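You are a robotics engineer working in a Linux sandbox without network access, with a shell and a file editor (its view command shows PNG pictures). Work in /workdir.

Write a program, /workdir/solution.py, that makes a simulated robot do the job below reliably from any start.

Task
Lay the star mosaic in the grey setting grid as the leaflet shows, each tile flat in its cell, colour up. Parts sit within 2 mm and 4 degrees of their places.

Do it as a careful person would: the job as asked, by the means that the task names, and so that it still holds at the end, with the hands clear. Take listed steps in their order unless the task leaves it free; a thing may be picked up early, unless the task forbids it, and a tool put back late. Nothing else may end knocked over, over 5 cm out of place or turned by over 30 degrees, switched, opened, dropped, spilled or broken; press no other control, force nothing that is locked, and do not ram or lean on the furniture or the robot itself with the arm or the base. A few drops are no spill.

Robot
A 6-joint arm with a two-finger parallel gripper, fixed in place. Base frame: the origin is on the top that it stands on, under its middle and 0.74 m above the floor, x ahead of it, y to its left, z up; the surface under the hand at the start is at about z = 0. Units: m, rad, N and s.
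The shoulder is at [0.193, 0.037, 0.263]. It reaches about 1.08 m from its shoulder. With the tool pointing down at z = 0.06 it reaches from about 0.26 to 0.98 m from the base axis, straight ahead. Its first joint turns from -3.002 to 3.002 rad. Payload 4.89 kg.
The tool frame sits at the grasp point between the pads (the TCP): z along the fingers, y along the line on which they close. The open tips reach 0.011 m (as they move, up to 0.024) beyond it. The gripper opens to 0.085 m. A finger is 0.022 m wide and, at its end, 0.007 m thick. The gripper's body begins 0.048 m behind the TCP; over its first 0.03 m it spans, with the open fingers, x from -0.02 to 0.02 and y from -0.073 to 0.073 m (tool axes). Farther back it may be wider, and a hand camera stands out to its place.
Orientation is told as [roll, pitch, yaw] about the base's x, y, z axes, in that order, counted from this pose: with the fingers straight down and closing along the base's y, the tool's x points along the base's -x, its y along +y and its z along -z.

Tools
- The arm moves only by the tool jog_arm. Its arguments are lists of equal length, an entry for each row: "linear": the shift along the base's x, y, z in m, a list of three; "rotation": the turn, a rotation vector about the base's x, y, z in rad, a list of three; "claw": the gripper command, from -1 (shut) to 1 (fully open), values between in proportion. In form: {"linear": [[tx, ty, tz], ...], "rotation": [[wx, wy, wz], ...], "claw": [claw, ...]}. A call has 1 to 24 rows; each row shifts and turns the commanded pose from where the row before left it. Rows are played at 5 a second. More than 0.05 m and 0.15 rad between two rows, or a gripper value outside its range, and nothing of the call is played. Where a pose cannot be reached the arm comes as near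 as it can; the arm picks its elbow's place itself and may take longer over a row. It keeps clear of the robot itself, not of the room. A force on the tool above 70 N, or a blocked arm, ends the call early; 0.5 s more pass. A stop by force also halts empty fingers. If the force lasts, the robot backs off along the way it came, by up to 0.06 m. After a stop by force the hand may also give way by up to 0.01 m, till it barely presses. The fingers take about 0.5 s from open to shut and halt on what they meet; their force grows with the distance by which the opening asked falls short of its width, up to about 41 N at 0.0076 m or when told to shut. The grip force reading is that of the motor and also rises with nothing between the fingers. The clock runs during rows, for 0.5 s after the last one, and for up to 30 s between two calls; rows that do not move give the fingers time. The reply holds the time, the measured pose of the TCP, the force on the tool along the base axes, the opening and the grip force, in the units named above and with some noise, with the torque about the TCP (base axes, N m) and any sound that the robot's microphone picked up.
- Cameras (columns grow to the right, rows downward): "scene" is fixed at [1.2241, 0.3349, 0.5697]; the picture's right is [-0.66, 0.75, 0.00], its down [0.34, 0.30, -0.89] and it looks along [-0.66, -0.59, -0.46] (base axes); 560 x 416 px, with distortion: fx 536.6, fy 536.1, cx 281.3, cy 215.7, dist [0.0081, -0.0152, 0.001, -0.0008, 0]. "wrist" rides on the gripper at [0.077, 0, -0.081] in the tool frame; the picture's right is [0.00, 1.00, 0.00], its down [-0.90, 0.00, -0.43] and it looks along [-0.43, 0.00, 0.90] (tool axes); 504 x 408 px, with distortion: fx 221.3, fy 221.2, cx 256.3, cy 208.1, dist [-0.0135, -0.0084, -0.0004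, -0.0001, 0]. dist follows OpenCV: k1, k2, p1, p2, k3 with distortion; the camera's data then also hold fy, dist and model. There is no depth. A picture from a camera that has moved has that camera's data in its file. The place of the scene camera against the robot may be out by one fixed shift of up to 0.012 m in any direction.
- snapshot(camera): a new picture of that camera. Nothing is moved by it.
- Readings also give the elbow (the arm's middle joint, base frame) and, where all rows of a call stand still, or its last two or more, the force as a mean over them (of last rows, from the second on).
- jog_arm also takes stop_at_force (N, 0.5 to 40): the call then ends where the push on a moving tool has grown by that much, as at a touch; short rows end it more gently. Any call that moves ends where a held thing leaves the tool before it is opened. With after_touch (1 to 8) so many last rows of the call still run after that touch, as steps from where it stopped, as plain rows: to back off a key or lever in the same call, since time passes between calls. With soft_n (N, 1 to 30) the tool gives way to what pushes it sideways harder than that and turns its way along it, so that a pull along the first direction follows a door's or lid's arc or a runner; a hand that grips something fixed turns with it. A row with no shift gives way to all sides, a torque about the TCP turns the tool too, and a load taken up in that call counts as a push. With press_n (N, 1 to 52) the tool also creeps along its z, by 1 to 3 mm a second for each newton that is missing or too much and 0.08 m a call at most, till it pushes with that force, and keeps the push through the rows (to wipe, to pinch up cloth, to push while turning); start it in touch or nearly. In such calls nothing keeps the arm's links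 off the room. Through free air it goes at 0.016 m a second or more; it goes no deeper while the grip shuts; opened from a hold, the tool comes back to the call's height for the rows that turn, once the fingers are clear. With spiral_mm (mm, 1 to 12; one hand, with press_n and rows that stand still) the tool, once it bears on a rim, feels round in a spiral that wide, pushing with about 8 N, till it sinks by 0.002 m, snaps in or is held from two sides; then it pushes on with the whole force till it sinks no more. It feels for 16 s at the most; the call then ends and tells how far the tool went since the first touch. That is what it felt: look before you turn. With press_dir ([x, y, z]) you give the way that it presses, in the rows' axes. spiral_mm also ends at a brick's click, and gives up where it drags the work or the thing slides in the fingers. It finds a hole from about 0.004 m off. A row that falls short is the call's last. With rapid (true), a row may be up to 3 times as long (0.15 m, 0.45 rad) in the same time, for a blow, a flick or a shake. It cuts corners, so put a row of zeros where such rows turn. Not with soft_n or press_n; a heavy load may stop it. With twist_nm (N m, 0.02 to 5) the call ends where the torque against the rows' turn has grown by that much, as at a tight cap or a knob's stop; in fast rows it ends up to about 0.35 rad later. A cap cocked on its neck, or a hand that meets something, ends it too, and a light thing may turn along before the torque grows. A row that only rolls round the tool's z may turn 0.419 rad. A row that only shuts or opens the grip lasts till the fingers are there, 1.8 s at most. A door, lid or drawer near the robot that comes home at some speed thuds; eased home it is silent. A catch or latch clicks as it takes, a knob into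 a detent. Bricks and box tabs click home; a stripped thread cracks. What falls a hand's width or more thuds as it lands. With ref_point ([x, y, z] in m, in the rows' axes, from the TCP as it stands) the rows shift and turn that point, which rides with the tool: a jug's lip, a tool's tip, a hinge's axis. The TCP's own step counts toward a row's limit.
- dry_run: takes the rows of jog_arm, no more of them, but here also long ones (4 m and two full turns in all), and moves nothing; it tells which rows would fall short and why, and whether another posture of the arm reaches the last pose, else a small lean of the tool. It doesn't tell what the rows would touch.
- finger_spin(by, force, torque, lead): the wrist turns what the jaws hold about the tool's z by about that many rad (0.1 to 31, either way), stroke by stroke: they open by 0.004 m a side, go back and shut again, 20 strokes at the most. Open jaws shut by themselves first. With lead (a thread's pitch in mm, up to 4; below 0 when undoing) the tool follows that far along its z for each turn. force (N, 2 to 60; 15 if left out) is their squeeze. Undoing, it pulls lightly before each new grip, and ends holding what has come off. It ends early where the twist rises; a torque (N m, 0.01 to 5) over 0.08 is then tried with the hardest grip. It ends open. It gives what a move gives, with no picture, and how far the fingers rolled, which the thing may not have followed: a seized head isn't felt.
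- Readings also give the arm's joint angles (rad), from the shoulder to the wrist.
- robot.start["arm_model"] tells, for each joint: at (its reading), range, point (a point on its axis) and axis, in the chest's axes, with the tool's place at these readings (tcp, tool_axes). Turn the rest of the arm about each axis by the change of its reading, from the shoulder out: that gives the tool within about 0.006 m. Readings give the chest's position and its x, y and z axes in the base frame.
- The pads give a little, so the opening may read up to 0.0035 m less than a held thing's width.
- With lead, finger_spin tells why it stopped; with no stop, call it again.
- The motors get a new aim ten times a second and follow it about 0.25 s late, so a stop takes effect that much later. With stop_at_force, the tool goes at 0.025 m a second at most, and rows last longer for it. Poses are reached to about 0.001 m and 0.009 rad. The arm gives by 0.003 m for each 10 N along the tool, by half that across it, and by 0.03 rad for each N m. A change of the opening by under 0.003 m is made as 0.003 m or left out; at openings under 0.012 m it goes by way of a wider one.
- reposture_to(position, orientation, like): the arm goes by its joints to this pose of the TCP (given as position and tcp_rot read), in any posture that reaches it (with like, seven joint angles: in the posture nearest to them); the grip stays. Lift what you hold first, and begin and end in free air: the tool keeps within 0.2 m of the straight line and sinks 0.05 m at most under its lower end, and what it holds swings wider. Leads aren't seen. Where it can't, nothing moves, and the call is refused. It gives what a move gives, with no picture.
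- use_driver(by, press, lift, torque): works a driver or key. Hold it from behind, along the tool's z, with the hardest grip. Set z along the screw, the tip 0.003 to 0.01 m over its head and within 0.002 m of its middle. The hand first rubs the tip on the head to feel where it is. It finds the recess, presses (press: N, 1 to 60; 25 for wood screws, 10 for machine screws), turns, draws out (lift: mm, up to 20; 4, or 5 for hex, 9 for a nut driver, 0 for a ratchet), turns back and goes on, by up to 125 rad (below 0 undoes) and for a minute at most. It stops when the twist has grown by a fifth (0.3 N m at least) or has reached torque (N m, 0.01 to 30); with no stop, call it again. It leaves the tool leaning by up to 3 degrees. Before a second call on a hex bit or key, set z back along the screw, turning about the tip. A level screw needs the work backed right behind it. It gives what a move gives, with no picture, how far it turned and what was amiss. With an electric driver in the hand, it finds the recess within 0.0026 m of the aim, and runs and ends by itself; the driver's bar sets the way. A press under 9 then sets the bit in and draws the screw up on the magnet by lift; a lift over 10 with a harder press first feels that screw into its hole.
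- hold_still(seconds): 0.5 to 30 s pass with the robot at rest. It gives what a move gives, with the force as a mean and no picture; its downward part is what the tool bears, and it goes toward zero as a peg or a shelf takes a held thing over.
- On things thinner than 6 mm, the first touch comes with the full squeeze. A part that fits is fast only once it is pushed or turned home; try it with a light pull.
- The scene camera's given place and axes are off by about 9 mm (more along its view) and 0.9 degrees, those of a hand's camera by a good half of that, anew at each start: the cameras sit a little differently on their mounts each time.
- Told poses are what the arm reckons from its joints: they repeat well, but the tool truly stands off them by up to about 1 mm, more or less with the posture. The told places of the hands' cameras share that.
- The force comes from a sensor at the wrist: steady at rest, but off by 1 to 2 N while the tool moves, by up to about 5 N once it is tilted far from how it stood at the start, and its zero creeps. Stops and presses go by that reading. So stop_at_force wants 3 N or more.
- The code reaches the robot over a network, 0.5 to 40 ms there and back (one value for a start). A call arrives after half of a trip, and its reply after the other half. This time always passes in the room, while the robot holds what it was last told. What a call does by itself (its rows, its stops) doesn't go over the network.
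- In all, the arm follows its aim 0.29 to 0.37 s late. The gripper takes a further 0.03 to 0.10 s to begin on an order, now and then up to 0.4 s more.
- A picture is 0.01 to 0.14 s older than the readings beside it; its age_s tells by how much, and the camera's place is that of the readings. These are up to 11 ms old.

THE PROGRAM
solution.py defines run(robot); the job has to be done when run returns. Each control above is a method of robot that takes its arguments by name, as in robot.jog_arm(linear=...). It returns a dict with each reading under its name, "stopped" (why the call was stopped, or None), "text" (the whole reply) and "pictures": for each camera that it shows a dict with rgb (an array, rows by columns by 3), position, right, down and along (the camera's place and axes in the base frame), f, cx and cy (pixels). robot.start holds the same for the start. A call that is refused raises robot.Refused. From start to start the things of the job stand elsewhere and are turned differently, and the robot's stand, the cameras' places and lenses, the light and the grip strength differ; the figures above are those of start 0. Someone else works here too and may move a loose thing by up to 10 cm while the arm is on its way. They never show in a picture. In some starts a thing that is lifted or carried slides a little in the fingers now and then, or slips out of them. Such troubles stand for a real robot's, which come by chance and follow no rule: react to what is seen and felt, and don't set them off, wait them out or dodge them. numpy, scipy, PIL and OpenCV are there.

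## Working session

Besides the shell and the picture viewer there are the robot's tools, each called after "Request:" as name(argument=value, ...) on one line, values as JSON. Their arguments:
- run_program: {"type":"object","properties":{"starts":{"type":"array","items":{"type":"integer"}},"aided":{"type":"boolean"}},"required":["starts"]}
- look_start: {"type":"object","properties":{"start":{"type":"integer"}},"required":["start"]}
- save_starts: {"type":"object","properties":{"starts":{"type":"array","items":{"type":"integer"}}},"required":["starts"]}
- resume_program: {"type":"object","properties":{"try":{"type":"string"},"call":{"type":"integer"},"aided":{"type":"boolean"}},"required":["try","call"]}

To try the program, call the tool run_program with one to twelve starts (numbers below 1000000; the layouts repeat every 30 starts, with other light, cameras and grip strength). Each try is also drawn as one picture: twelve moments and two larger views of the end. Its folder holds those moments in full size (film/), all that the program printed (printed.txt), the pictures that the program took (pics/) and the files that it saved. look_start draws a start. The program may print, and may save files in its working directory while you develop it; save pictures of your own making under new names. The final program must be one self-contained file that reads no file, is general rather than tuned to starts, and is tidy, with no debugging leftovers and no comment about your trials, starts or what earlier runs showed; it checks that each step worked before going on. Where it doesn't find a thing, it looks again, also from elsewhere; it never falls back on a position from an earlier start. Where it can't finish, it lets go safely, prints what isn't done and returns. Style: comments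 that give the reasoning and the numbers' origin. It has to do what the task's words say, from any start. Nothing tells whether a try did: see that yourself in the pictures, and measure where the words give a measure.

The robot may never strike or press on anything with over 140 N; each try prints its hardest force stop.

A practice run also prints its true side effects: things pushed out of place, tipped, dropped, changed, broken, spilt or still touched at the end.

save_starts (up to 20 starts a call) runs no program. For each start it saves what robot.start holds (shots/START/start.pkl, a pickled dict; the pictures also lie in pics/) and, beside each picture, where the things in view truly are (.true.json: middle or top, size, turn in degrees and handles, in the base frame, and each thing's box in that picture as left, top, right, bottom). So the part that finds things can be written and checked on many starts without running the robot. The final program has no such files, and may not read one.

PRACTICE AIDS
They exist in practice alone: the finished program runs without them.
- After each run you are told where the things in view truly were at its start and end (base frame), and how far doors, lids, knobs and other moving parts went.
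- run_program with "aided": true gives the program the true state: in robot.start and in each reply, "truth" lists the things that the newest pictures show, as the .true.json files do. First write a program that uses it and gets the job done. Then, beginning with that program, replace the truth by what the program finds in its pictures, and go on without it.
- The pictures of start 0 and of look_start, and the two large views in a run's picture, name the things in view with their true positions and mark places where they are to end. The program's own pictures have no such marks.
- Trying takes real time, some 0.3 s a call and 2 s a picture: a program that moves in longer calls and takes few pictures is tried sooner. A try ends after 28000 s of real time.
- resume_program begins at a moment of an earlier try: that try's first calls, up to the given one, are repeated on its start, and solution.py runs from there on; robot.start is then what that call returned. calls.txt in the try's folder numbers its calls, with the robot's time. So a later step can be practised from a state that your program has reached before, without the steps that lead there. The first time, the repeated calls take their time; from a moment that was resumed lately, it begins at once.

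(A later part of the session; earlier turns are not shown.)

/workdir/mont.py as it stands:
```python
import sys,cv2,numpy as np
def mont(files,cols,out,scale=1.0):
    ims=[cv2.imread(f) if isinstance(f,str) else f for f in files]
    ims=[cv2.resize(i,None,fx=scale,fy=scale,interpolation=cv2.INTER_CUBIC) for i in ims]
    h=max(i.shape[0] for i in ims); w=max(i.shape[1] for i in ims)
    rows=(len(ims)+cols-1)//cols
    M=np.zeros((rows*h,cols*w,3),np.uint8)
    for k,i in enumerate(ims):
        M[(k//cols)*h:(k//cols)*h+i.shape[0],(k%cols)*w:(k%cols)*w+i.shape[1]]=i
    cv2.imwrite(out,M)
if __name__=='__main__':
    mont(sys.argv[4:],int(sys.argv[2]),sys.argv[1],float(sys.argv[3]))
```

Request:
run_program(starts=[0])

```text
start 0: the program ran to its end; ended at 45 s after 47 calls; force stops 0; side effects: none; picture: runs/003_start0/film.png
truly, at the start (base frame, m): mosaic setting grid middle [0.484, -0.338, 0.014], turned -179.0 degrees; diamond tile middle [0.686, -0.26, 0.017], turned 58.0 degrees; diamond tile middle [0.758, -0.48, 0.017], turned 177.0 degrees; diamond tile middle [0.822, -0.375, 0.017], turned -179.0 degrees; diamond tile middle [0.903, -0.395, 0.017], turned -90.0 degrees; diamond tile middle [0.694, -0.48, 0.017], turned -178.0 degrees; diamond tile middle [0.758, -0.375, 0.017], turned 177.0 degrees; diamond tile middle [0.839, -0.463, 0.017], turned 86.0 degrees; diamond tile middle [0.94, -0.332, 0.014], turned 91.0 degrees; triangle tile middle [0.788, -0.206, 0.008], turned 92.0 degrees; triangle tile middle [0.763, -0.274, 0.017], turned 177.0 degrees; triangle tile middle [0.694, -0.337, 0.017], turned 80.0 degrees; triangle tile middle [0.878, -0.208, 0.011], turned -3.0 degrees; square tile middle [0.103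, -0.283, 0.017], turned 50.0 degrees; square tile middle [0.177, -0.275, 0.017], turned 177.0 degrees; square tile middle [0.243, -0.275, 0.017], turned -179.0 degrees
truly, at the end (base frame, m): mosaic setting grid middle [0.484, -0.338, 0.014], turned -179.0 degrees; diamond tile middle [0.686, -0.26, 0.017], turned 58.0 degrees; diamond tile middle [0.758, -0.48, 0.017], turned 177.0 degrees; diamond tile middle [0.822, -0.375, 0.017], turned -179.0 degrees; diamond tile middle [0.903, -0.395, 0.017], turned -90.0 degrees; diamond tile middle [0.694, -0.48, 0.017], turned -178.0 degrees; diamond tile middle [0.758, -0.375, 0.017], turned 177.0 degrees; diamond tile middle [0.839, -0.463, 0.017], turned 86.0 degrees; diamond tile middle [0.94, -0.332, 0.014], turned 91.0 degrees; triangle tile middle [0.788, -0.206, 0.008], turned 92.0 degrees; triangle tile middle [0.763, -0.274, 0.017], turned 177.0 degrees; triangle tile middle [0.694, -0.337, 0.017], turned 80.0 degrees; triangle tile middle [0.878, -0.208, 0.011], turned -3.0 degrees; square tile middle [0.103, -0.283, 0.017], turned 50.0 degrees; square tile middle [0.177, -0.275, 0.017], turned 177.0 degrees; square tile middle [0.243, -0.275, 0.017], turned -179.0 degrees
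007, -0.344, -1.573] 6.4 [-0.4, 0.9, 1.9] 0.085 []
go [ 0.36   -0.5201  0.1502] [0.3603, -0.5204, 0.1502] [0.0, -0.353, -1.569] 8.0 [0.1, 0.5, 1.3] 0.085 []
go [ 0.47   -0.5201  0.1502] [0.47, -0.5198, 0.1494] [-0.007, -0.351, -1.569] 9.3 [0.2, 0.4, 1.2] 0.085 []
go [ 0.58   -0.5201  0.1502] [0.5806, -0.52, 0.1507] [0.002, -0.345, -1.573] 10.6 [-0.8, 0.1, 1.0] 0.085 []
go [ 0.58   -0.5701  0.2502] [0.5793, -0.5703, 0.2508] [0.003, -0.345, -1.573] 12.0 [-0.5, 1.0, 1.6] 0.085 []
go [ 0.47   -0.5701  0.2502] [0.4704, -0.5699, 0.2504] [-0.002, -0.353, -1.569] 13.3 [-0.1, 0.5, 2.0] 0.085 []
go [ 0.36   -0.5701  0.2502] [0.3596, -0.5701, 0.2499] [-0.002, -0.353, -1.569] 14.6 [0.0, 0.6, 1.2] 0.085 []
taken
go [ 0.484 -0.3    0.3  ] [0.4845, -0.3001, 0.3005] [-0.002, -0.002, -1.571] 16.8 [-0.2, 0.4, 0.3] 0.085 []
go [ 0.484  -0.3728  0.1438] [0.4845, -0.3731, 0.1428] [0.002, 0.45, -1.574] 18.3 [-0.7, 0.9, -0.3] 0.085 []
go [ 0.484  -0.3728  0.0938] [0.4837, -0.3723, 0.094] [-0.002, 0.441, -1.575] 19.4 [-0.9, 0.5, -0.5] 0.085 []
go [ 0.484  -0.3728  0.0538] [0.4844, -0.3732, 0.0546] [0.005, 0.447, -1.562] 20.4 [-0.5, 0.6, -1.0] 0.085 []
go [ 0.484 -0.338  0.08 ] [0.4838, -0.3382, 0.0796] [-0.002, -0.004, -1.573] 21.9 [-0.3, 0.6, -0.5] 0.085 []
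go [ 0.484 -0.338  0.08 ] [0.4838, -0.3381, 0.0796] [-0.004, 0.002, -0.787] 23.8 [-0.1, -0.1, 0.5] 0.085 []
go [ 0.484 -0.338  0.08 ] [0.4836, -0.3379, 0.0802] [0.004, 0.0, -0.002] 25.8 [0.3, 0.0, 0.0] 0.085 []
go [ 0.484 -0.338  0.08 ] [0.4836, -0.3379, 0.0801] [0.004, 0.0, 0.792] 27.7 [-0.3, 0.0, 1.0] 0.085 []
go [ 0.484 -0.338  0.06 ] [0.4848, -0.3381, 0.0601] [-0.002, 0.0, 0.0] 29.7 [-0.5, 0.5, 0.1] 0.0343 []
go [ 0.484 -0.338  0.06 ] [0.4836, -0.3382, 0.06] [-0.002, 0.0, -0.002] 30.6 [0.1, 0.1, 0.5] 0.0 []
go [ 0.484 -0.338  0.12 ] [0.4843, -0.3374, 0.1199] [-0.003, -0.002, 0.0] 31.7 [-0.7, 0.2, 0.5] 0.085 []
go [ 0.758 -0.375  0.07 ] [0.7582, -0.3752, 0.0697] [-0.002, 0.002, 0.0] 33.8 [-0.4, -0.2, 0.2] 0.085 []
go [ 0.763 -0.274  0.07 ] [0.7626, -0.2749, 0.0706] [-0.003, -0.002, 0.0] 35.3 [-1.0, -0.2, -0.1] 0.085 []
go [ 0.878 -0.208  0.07 ] [0.8784, -0.2086, 0.07] [-0.003, -0.002, -0.002] 37.6 [-0.5, 0.4, 0.3] 0.085 []
go [ 0.5  -0.3   0.15] [0.5009, -0.2996, 0.1503] [-0.003, -0.002, 0.0] 41.1 [-0.1, 0.4, 0.1] 0.085 []
go [ 0.243 -0.275  0.08 ] [0.2436, -0.2741, 0.0799] [-0.002, -0.005, 0.0] 43.0 [-0.1, 0.6, 0.4] 0.085 []
go [ 0.243 -0.42   0.08 ] [0.2422, -0.4207, 0.0797] [0.0, 0.0, 0.0] 44.5 [0.0, 0.9, 0.1] 0.085 []
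```

```bash
cd /workdir; ls runs/003_start0 runs/003_start0/pics | head -70; head -20 runs/003_start0/printed.txt; head -5 runs/003_start0/calls.txt; python3 - <<'E'
import pickle,cv2
from mont import mont
L=pickle.load(open('runs/003_start0/log.pkl','rb'))
print(L[0].keys(), L[0]['pictures'].keys())
ims=[l['pictures']['wrist']['rgb'][:,:,::-1] for l in L]
mont(ims[1:7],3,'v/a.png',1.25)
mont(ims[7:],4,'v/b.png',1)
E
```

```text
runs/003_start0:
calls.txt
film
film.png
log.pkl
pics
printed.txt
solution.py

runs/003_start0/pics:
000_scene.json
000_scene.png
000_wrist.json
000_wrist.png
005_wrist.json
005_wrist.png
007_wrist.json
007_wrist.png
009_wrist.json
009_wrist.png
011_wrist.json
011_wrist.png
014_wrist.json
014_wrist.png
016_wrist.json
016_wrist.png
018_wrist.json
018_wrist.png
022_wrist.json
022_wrist.png
024_wrist.json
024_wrist.png
026_wrist.json
026_wrist.png
028_wrist.json
028_wrist.png
031_wrist.json
031_wrist.png
033_wrist.json
033_wrist.png
035_wrist.json
035_wrist.png
038_wrist.json
038_wrist.png
040_wrist.json
040_wrist.png
043_wrist.json
043_wrist.png
046_wrist.json
046_wrist.png
048_wrist.json
048_wrist.png
052_wrist.json
052_wrist.png
054_wrist.json
054_wrist.png
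go [ 0.3376 -0.3     0.3   ] [0.3375, -0.3003, 0.2999] [-0.003, 0.0, 0.0] 1.8 [-0.3, 0.5, 0.5] 0.085 []
t: 1.8
position: [0.3375, -0.3003, 0.2999]
tcp_rot: [-0.003, 0.0, 0.0]
wrist_force: [-0.3, 0.5, 0.5]
wrist_torque: [-0.07, -0.05, 0.01]
gripper_width: 0.085
grip_force: 0.1
joint angles: [-1.157, -0.192, 0.0, 2.124, 1.936, 1.573, -1.157]
elbow: [0.0342, 0.077, 0.6801]
joints allow a turn about the tool's z of: [4.189, -1.745]
chest position: [-0.0, 0.0002, 0.2631]
chest axes: [[1.0, 0.0001, 0.0], [-0.0001, 1.0, 0.0], [0.0, 0.0, 1.0]]
go [ 0.484 -0.3    0.3  ] [0.4842, -0.2993, 0.3002] [0.0, -0.002, -1.569] 4.9 [-1.3, 0.3, 0.6] 0.085 []
go [ 0.48   -0.4601  0.2202] [0.4791, -0.4609, 0.2202] [0.007, -0.344, -1.573] 6.4 [-0.4, 0.9, 1.9] 0.085 []
go [ 0.36   -0.5201  0.1502] [0.3603, -0.5204, 0.1502] [0.0, -0.353, -1.569] 8.0 [0.1, 0.5, 1.3] 0.085 []
go [ 0.47   -0.5201  0.1502] [0.47, -0.5198, 0.1494] [-0.007, -0.351, -1.569] 9.3 [0.2, 0.4, 1.2] 0.085 []
go [ 0.58   -0.5201  0.1502] [0.5806, -0.52, 0.1507] [0.002, -0.345, -1.573] 10.6 [-0.8, 0.1, 1.0] 0.085 []
go [ 0.58   -0.5701  0.2502] [0.5793, -0.5703, 0.2508] [0.003, -0.345, -1.573] 12.0 [-0.5, 1.0, 1.6] 0.085 []
go [ 0.47   -0.5701  0.2502] [0.4704, -0.5699, 0.2504] [-0.002, -0.353, -1.569] 13.3 [-0.1, 0.5, 2.0] 0.085 []
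1 1.8 s jog_arm
2 4.9 s jog_arm
3 6.4 s jog_arm
4 6.5 s snapshot
5 8.0 s jog_arm
dict_keys(['stopped', 'text', 'taken', 'pictures']) dict_keys(['wrist'])
```

View /workdir/v/a.png

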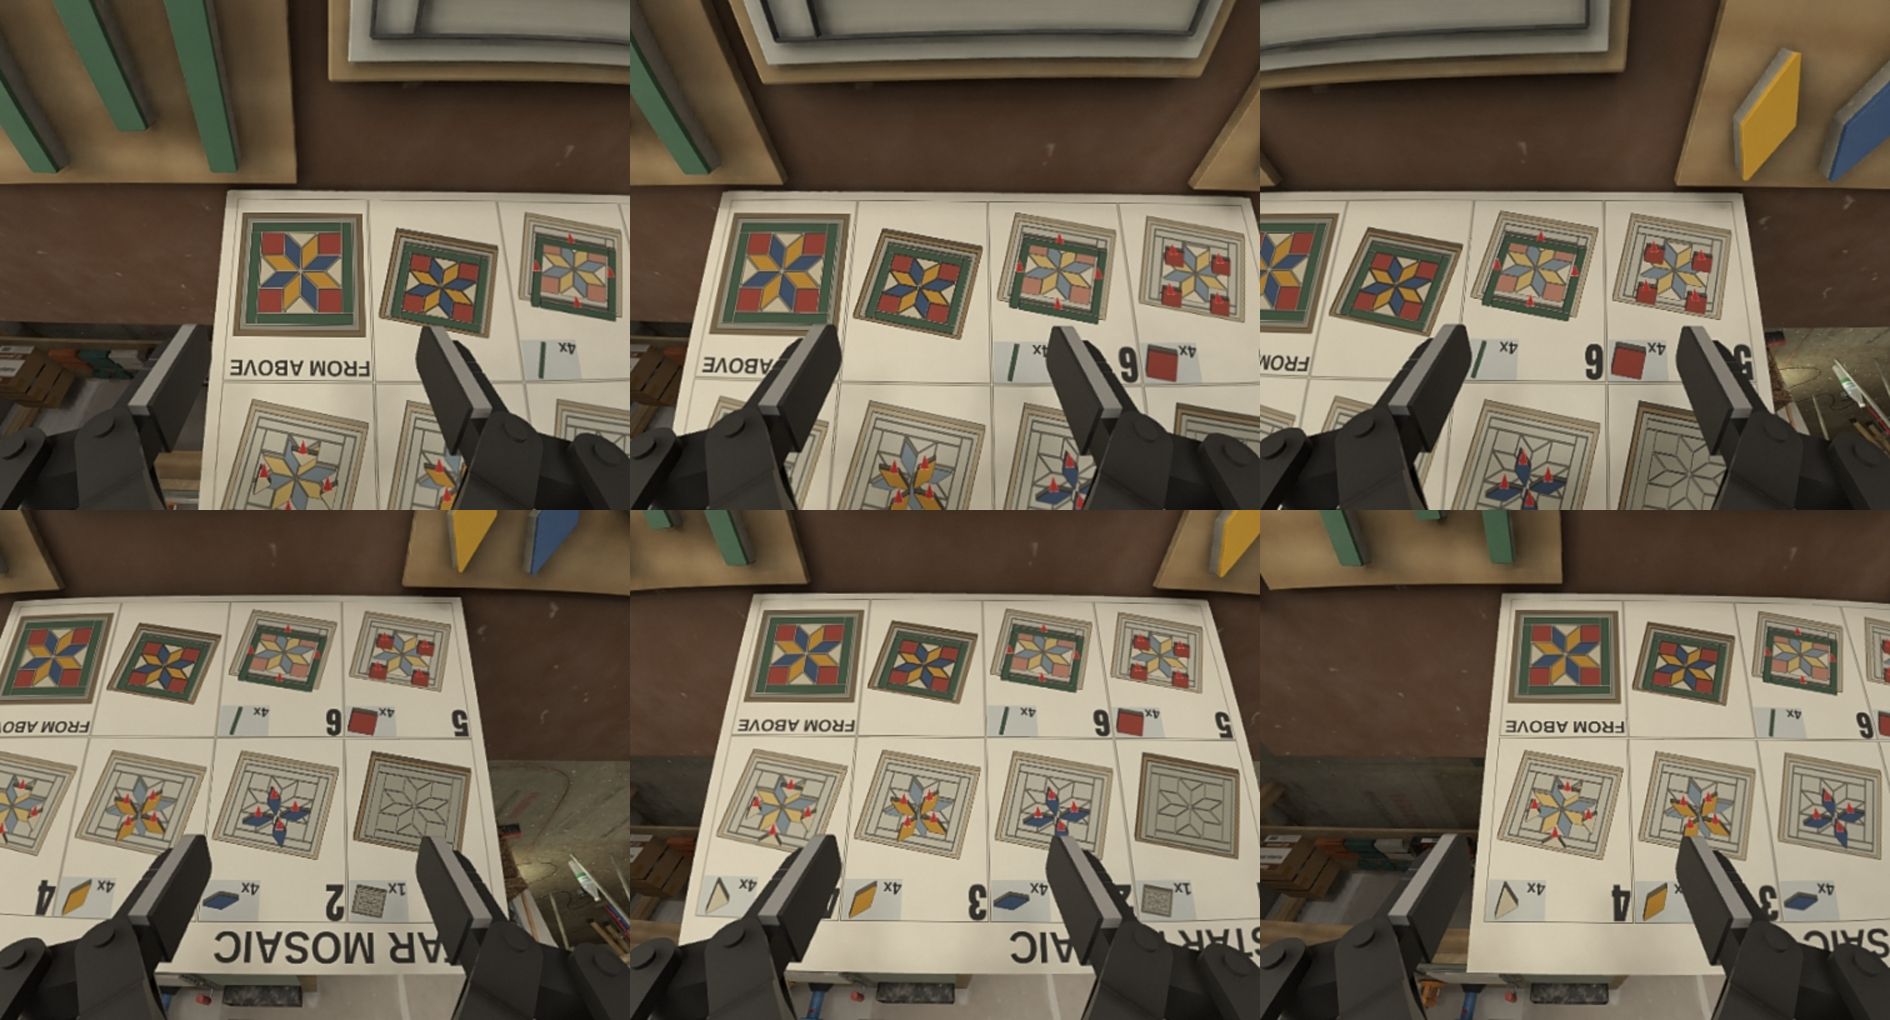

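View /workdir/v/b.png

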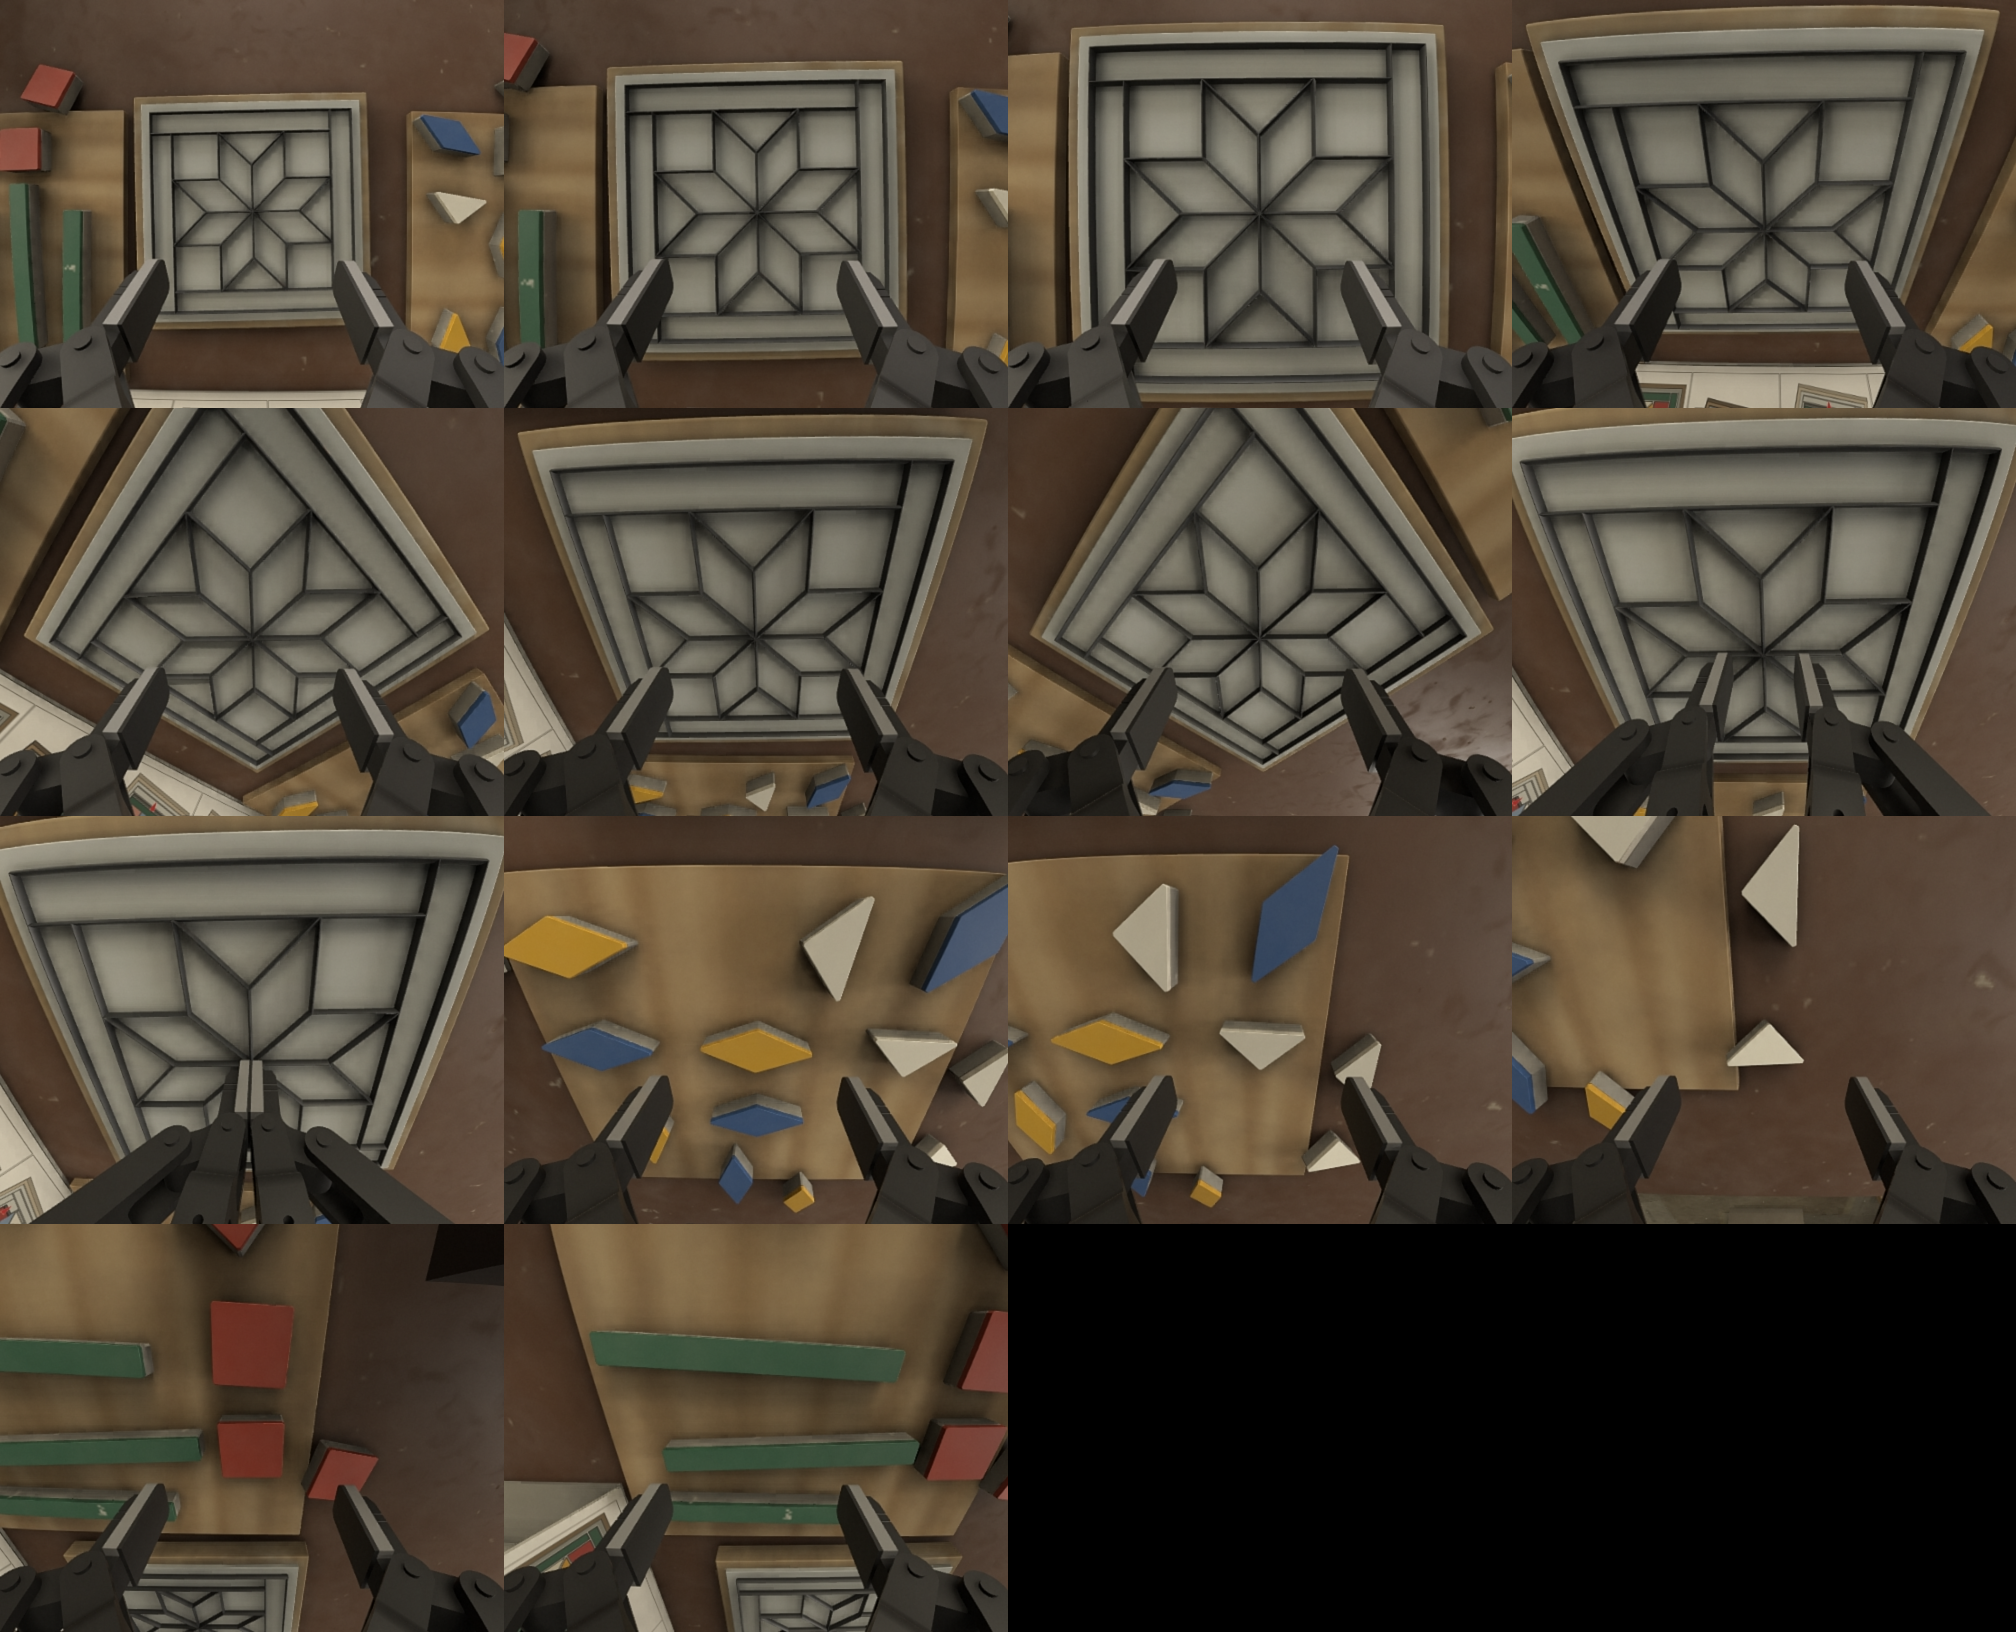

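```bash
cd /workdir; python3 - <<'E'
import pickle,cv2,numpy as np
from mont import mont
L=pickle.load(open('runs/003_start0/log.pkl','rb'))
ims=[l['pictures']['wrist']['rgb'][:,:,::-1] for l in L]
a=cv2.resize(cv2.rotate(ims[1][150:310,170:330],cv2.ROTATE_180),None,fx=5,fy=5,interpolation=cv2.INTER_CUBIC)
b=cv2.resize(ims[9][10:210,50:250],None,fx=4,fy=4,interpolation=cv2.INTER_CUBIC)
c=cv2.resize(ims[17][40:260,180:400],None,fx=3.6,fy=3.6,interpolation=cv2.INTER_CUBIC)
d=cv2.resize(ims[18][10:260,60:350],None,fx=2.7,fy=2.7,interpolation=cv2.INTER_CUBIC)
mont([a,b,c,d],2,'v/a.png',1)
E
```

```text
(no output)
```

View /workdir/v/a.png

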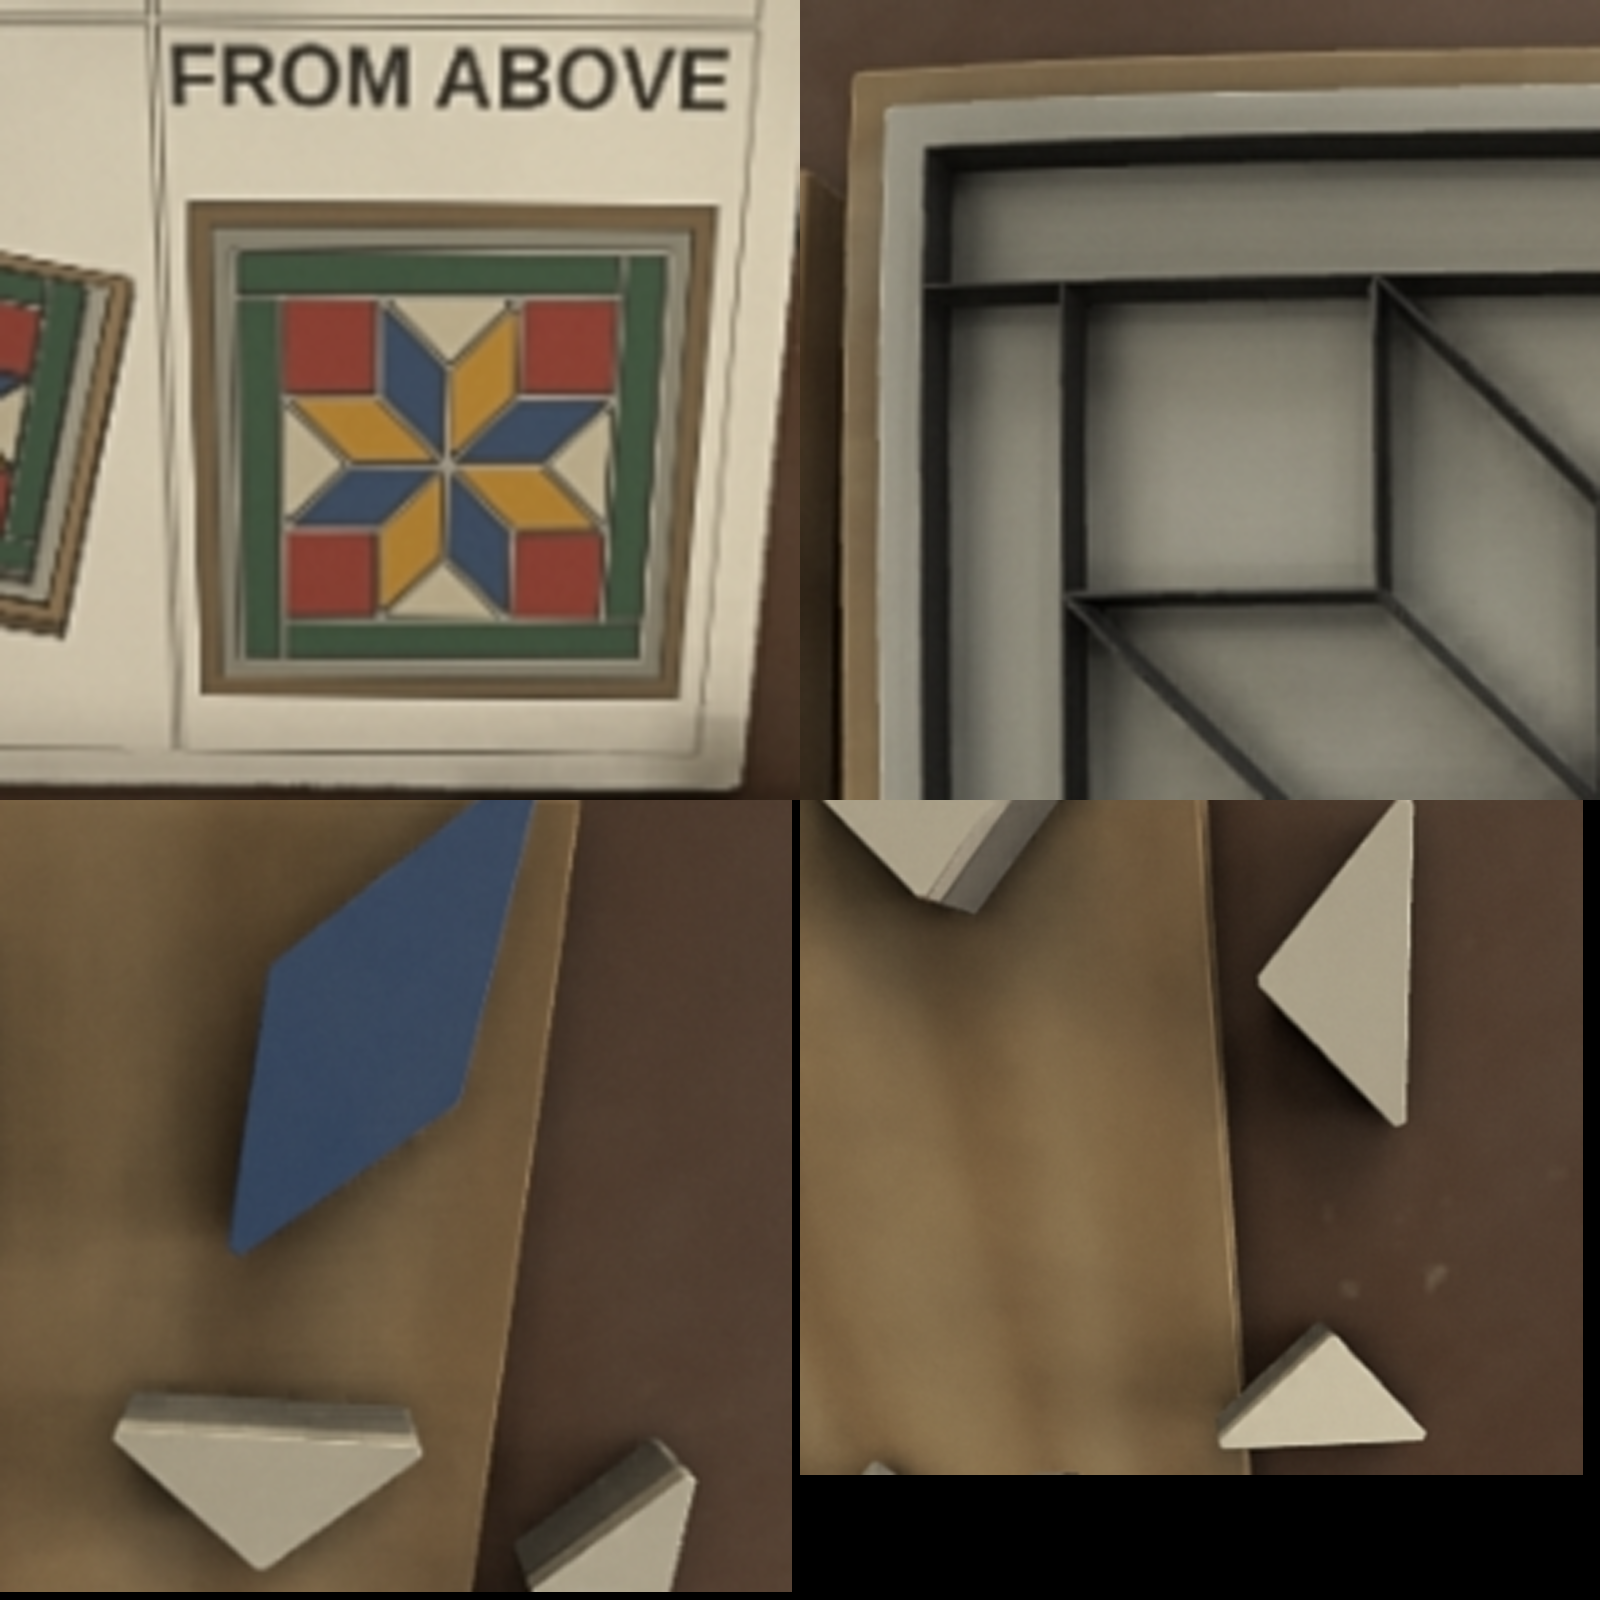

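```bash
cd /workdir; python3 - <<'E'
import pickle,cv2,numpy as np
from mont import mont
L=pickle.load(open('runs/003_start0/log.pkl','rb'))
sift=cv2.SIFT_create(contrastThreshold=0.02)
def up(i): return cv2.resize(i,None,fx=2,fy=2,interpolation=cv2.INTER_CUBIC)
ref=up(cv2.imread('shots/11/pics/000_scene.png'))
q=np.float32([[70,92],[226,60],[254,165],[127,222]])
cv2.imwrite('v/c.png',ref[:500,:700])
m=np.zeros(ref.shape[:2],np.uint8)
g=cv2.cvtColor(ref,cv2.COLOR_BGR2GRAY)
n,lab,st,_=cv2.connectedComponentsWithStats((g>200).astype(np.uint8))
k=1+np.argmax(st[1:,4]*(st[1:,0]<400)); h=cv2.convexHull(cv2.findNonZero((lab==k).astype(np.uint8))); cv2.fillConvexPoly(m,h,255)
q=cv2.approxPolyDP(h,15,True)[:,0].astype(np.float32); print(q)
s=q.sum(1); i0=np.argmin(s); q=np.roll(q,-i0,0)
H0=cv2.getPerspectiveTransform(q,np.float32([[0,0],[600,0],[600,420],[0,420]]))
flat=cv2.warpPerspective(ref,H0,(600,420))
k0,d0=sift.detectAndCompute(flat,None); k1,d1=sift.detectAndCompute(ref,m)
P=np.float32([k.pt for k in k0]+list(cv2.perspectiveTransform(np.float32([[k.pt for k in k1]]),H0)[0])); D=np.vstack([d0,d1])
out=[]
for s in range(30):
    im=up(cv2.imread(f'shots/{s}/pics/000_scene.png'))
    k,d=sift.detectAndCompute(im,None)
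    ms=[a for a,b in cv2.BFMatcher().knnMatch(D,d,2) if a.distance<.85*b.distance]
    H,inl=cv2.findHomography(np.float32([k[a.trainIdx].pt for a in ms]),P[[a.queryIdx for a in ms]],cv2.RANSAC,5,maxIters=20000)
    w=cv2.warpPerspective(im,H,(600,420))[250:420,430:600].copy(); cv2.putText(w,str(s),(2,14),0,.5,(0,0,255),1); out.append(w)
mont(out,10,'v/a.png',1.1)
E
```

```text
[[515. 329.]
 [326. 446.]
 [259. 435.]
 [141. 178.]
 [432. 121.]]Traceback (most recent call last):
  File "<stdin>", line 15, in <module>
cv2.error: OpenCV(4.12.0) /io/opencv/modules/imgproc/src/imgwarp.cpp:3565: error: (-215:Assertion failed) src.checkVector(2, CV_32F) == 4 && dst.checkVector(2, CV_32F) == 4 in function 'getPerspectiveTransform'
```

View /workdir/v/a.png

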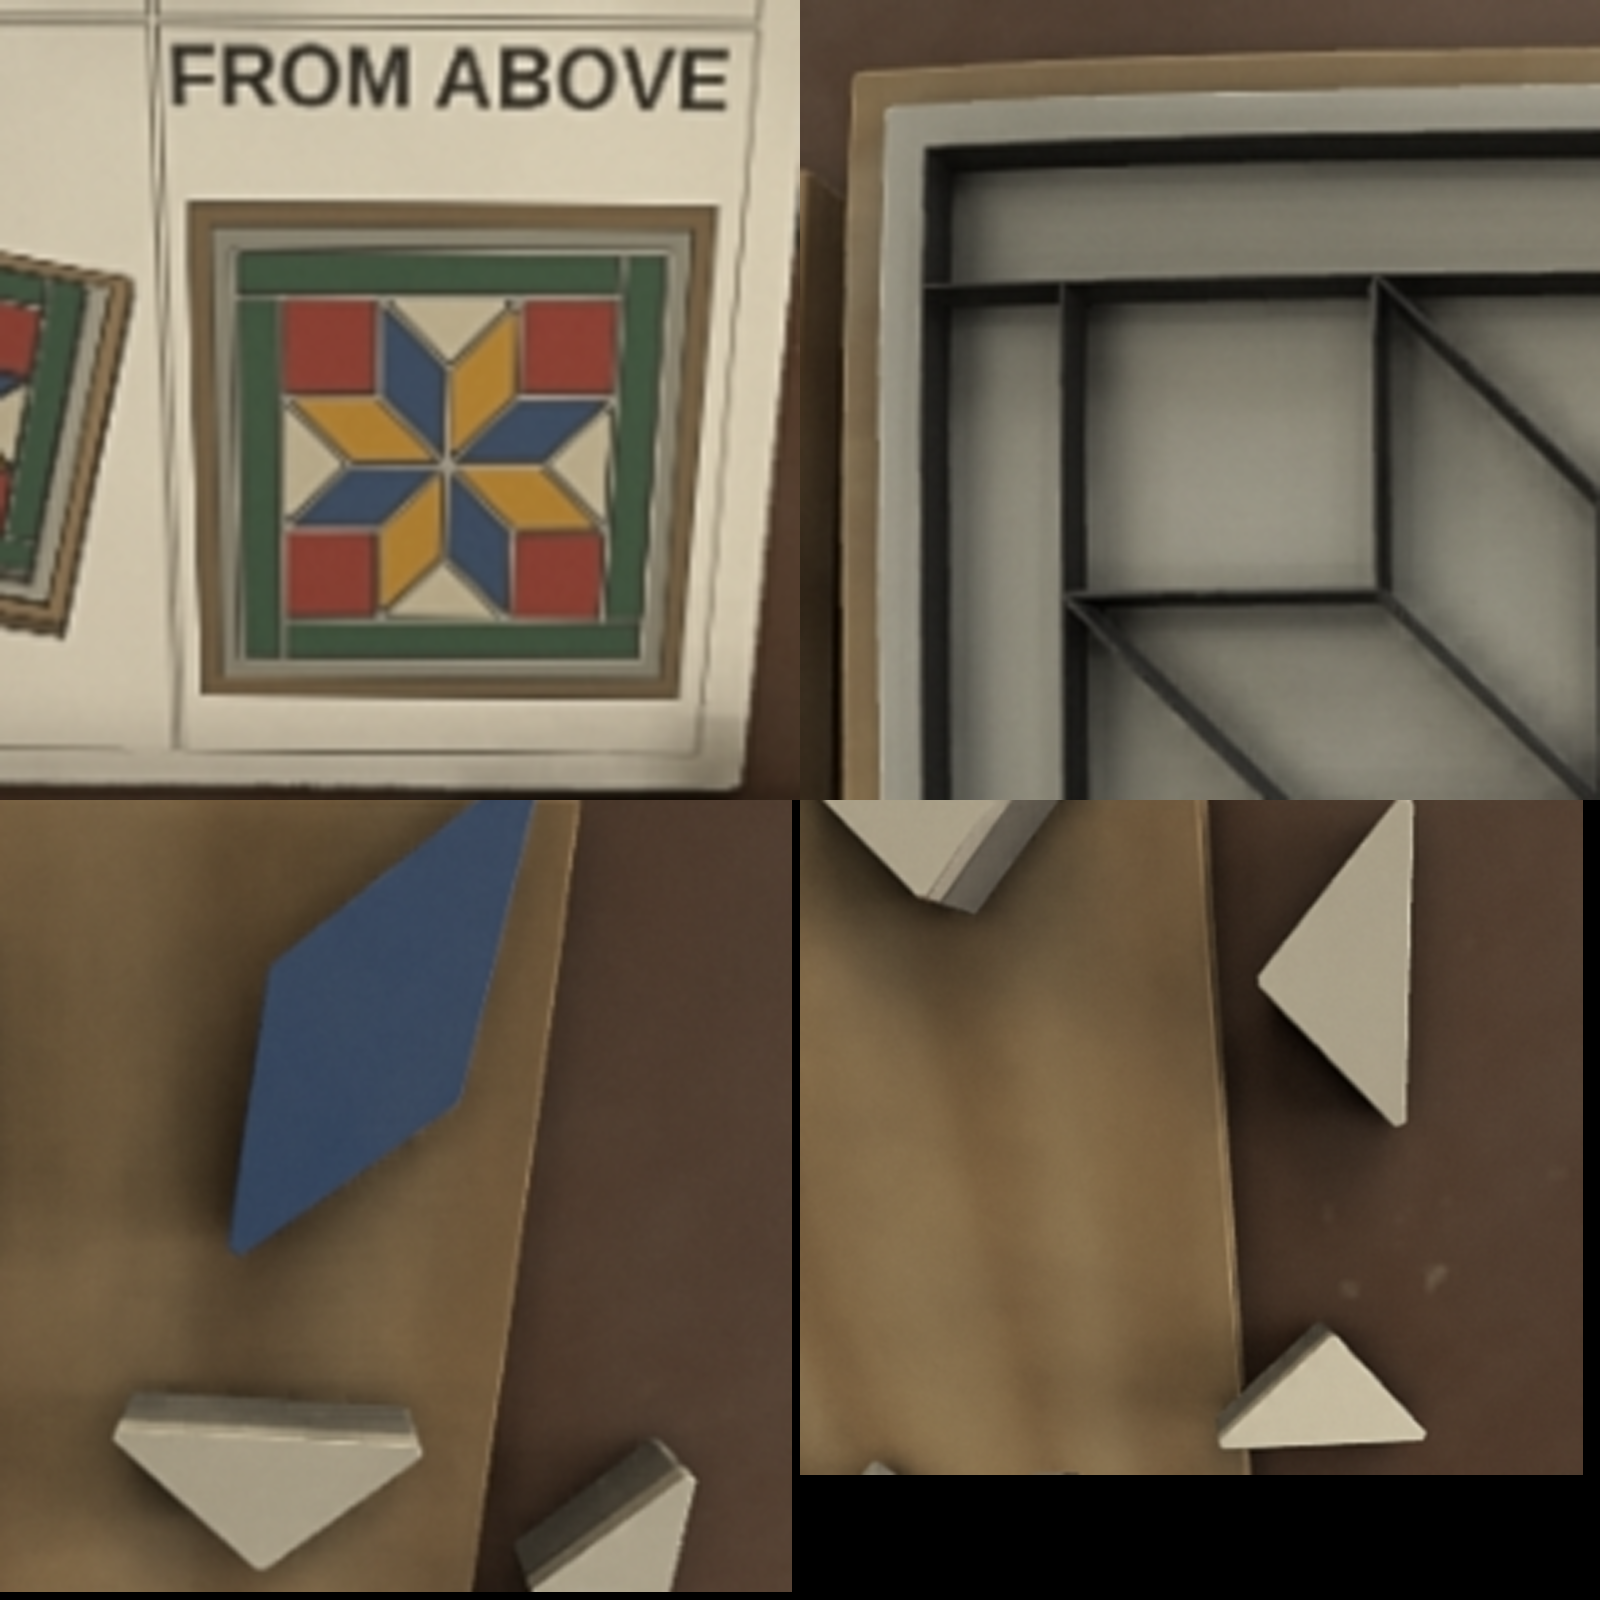

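```bash
cd /workdir; python3 - <<'E'
import pickle,cv2,numpy as np
from mont import mont
sift=cv2.SIFT_create(contrastThreshold=0.02)
def up(i): return cv2.resize(i,None,fx=2,fy=2,interpolation=cv2.INTER_CUBIC)
ref=up(cv2.imread('shots/11/pics/000_scene.png'))
q=np.float32([[141,176],[432,121],[517,329],[262,445]])
m=np.zeros(ref.shape[:2],np.uint8); cv2.fillConvexPoly(m,q.astype(int),255)
H0=cv2.getPerspectiveTransform(q,np.float32([[0,0],[600,0],[600,420],[0,420]]))
flat=cv2.warpPerspective(ref,H0,(600,420))
k0,d0=sift.detectAndCompute(flat,None); k1,d1=sift.detectAndCompute(ref,m)
P=np.float32([k.pt for k in k0]+list(cv2.perspectiveTransform(np.float32([[k.pt for k in k1]]),H0)[0])); D=np.vstack([d0,d1])
out=[]
for s in range(30):
    im=up(cv2.imread(f'shots/{s}/pics/000_scene.png'))
    k,d=sift.detectAndCompute(im,None)
    ms=[a for a,b in cv2.BFMatcher().knnMatch(D,d,2) if a.distance<.85*b.distance]
    H,inl=cv2.findHomography(np.float32([k[a.trainIdx].pt for a in ms]),P[[a.queryIdx for a in ms]],cv2.RANSAC,5,maxIters=20000)
    w=cv2.warpPerspective(im,H,(600,420))[250:420,430:600].copy(); cv2.putText(w,str(s),(2,14),0,.5,(0,0,255),1); out.append(w)
mont(out,10,'v/a2.png',1.1)
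E
```

```text
(no output)
```

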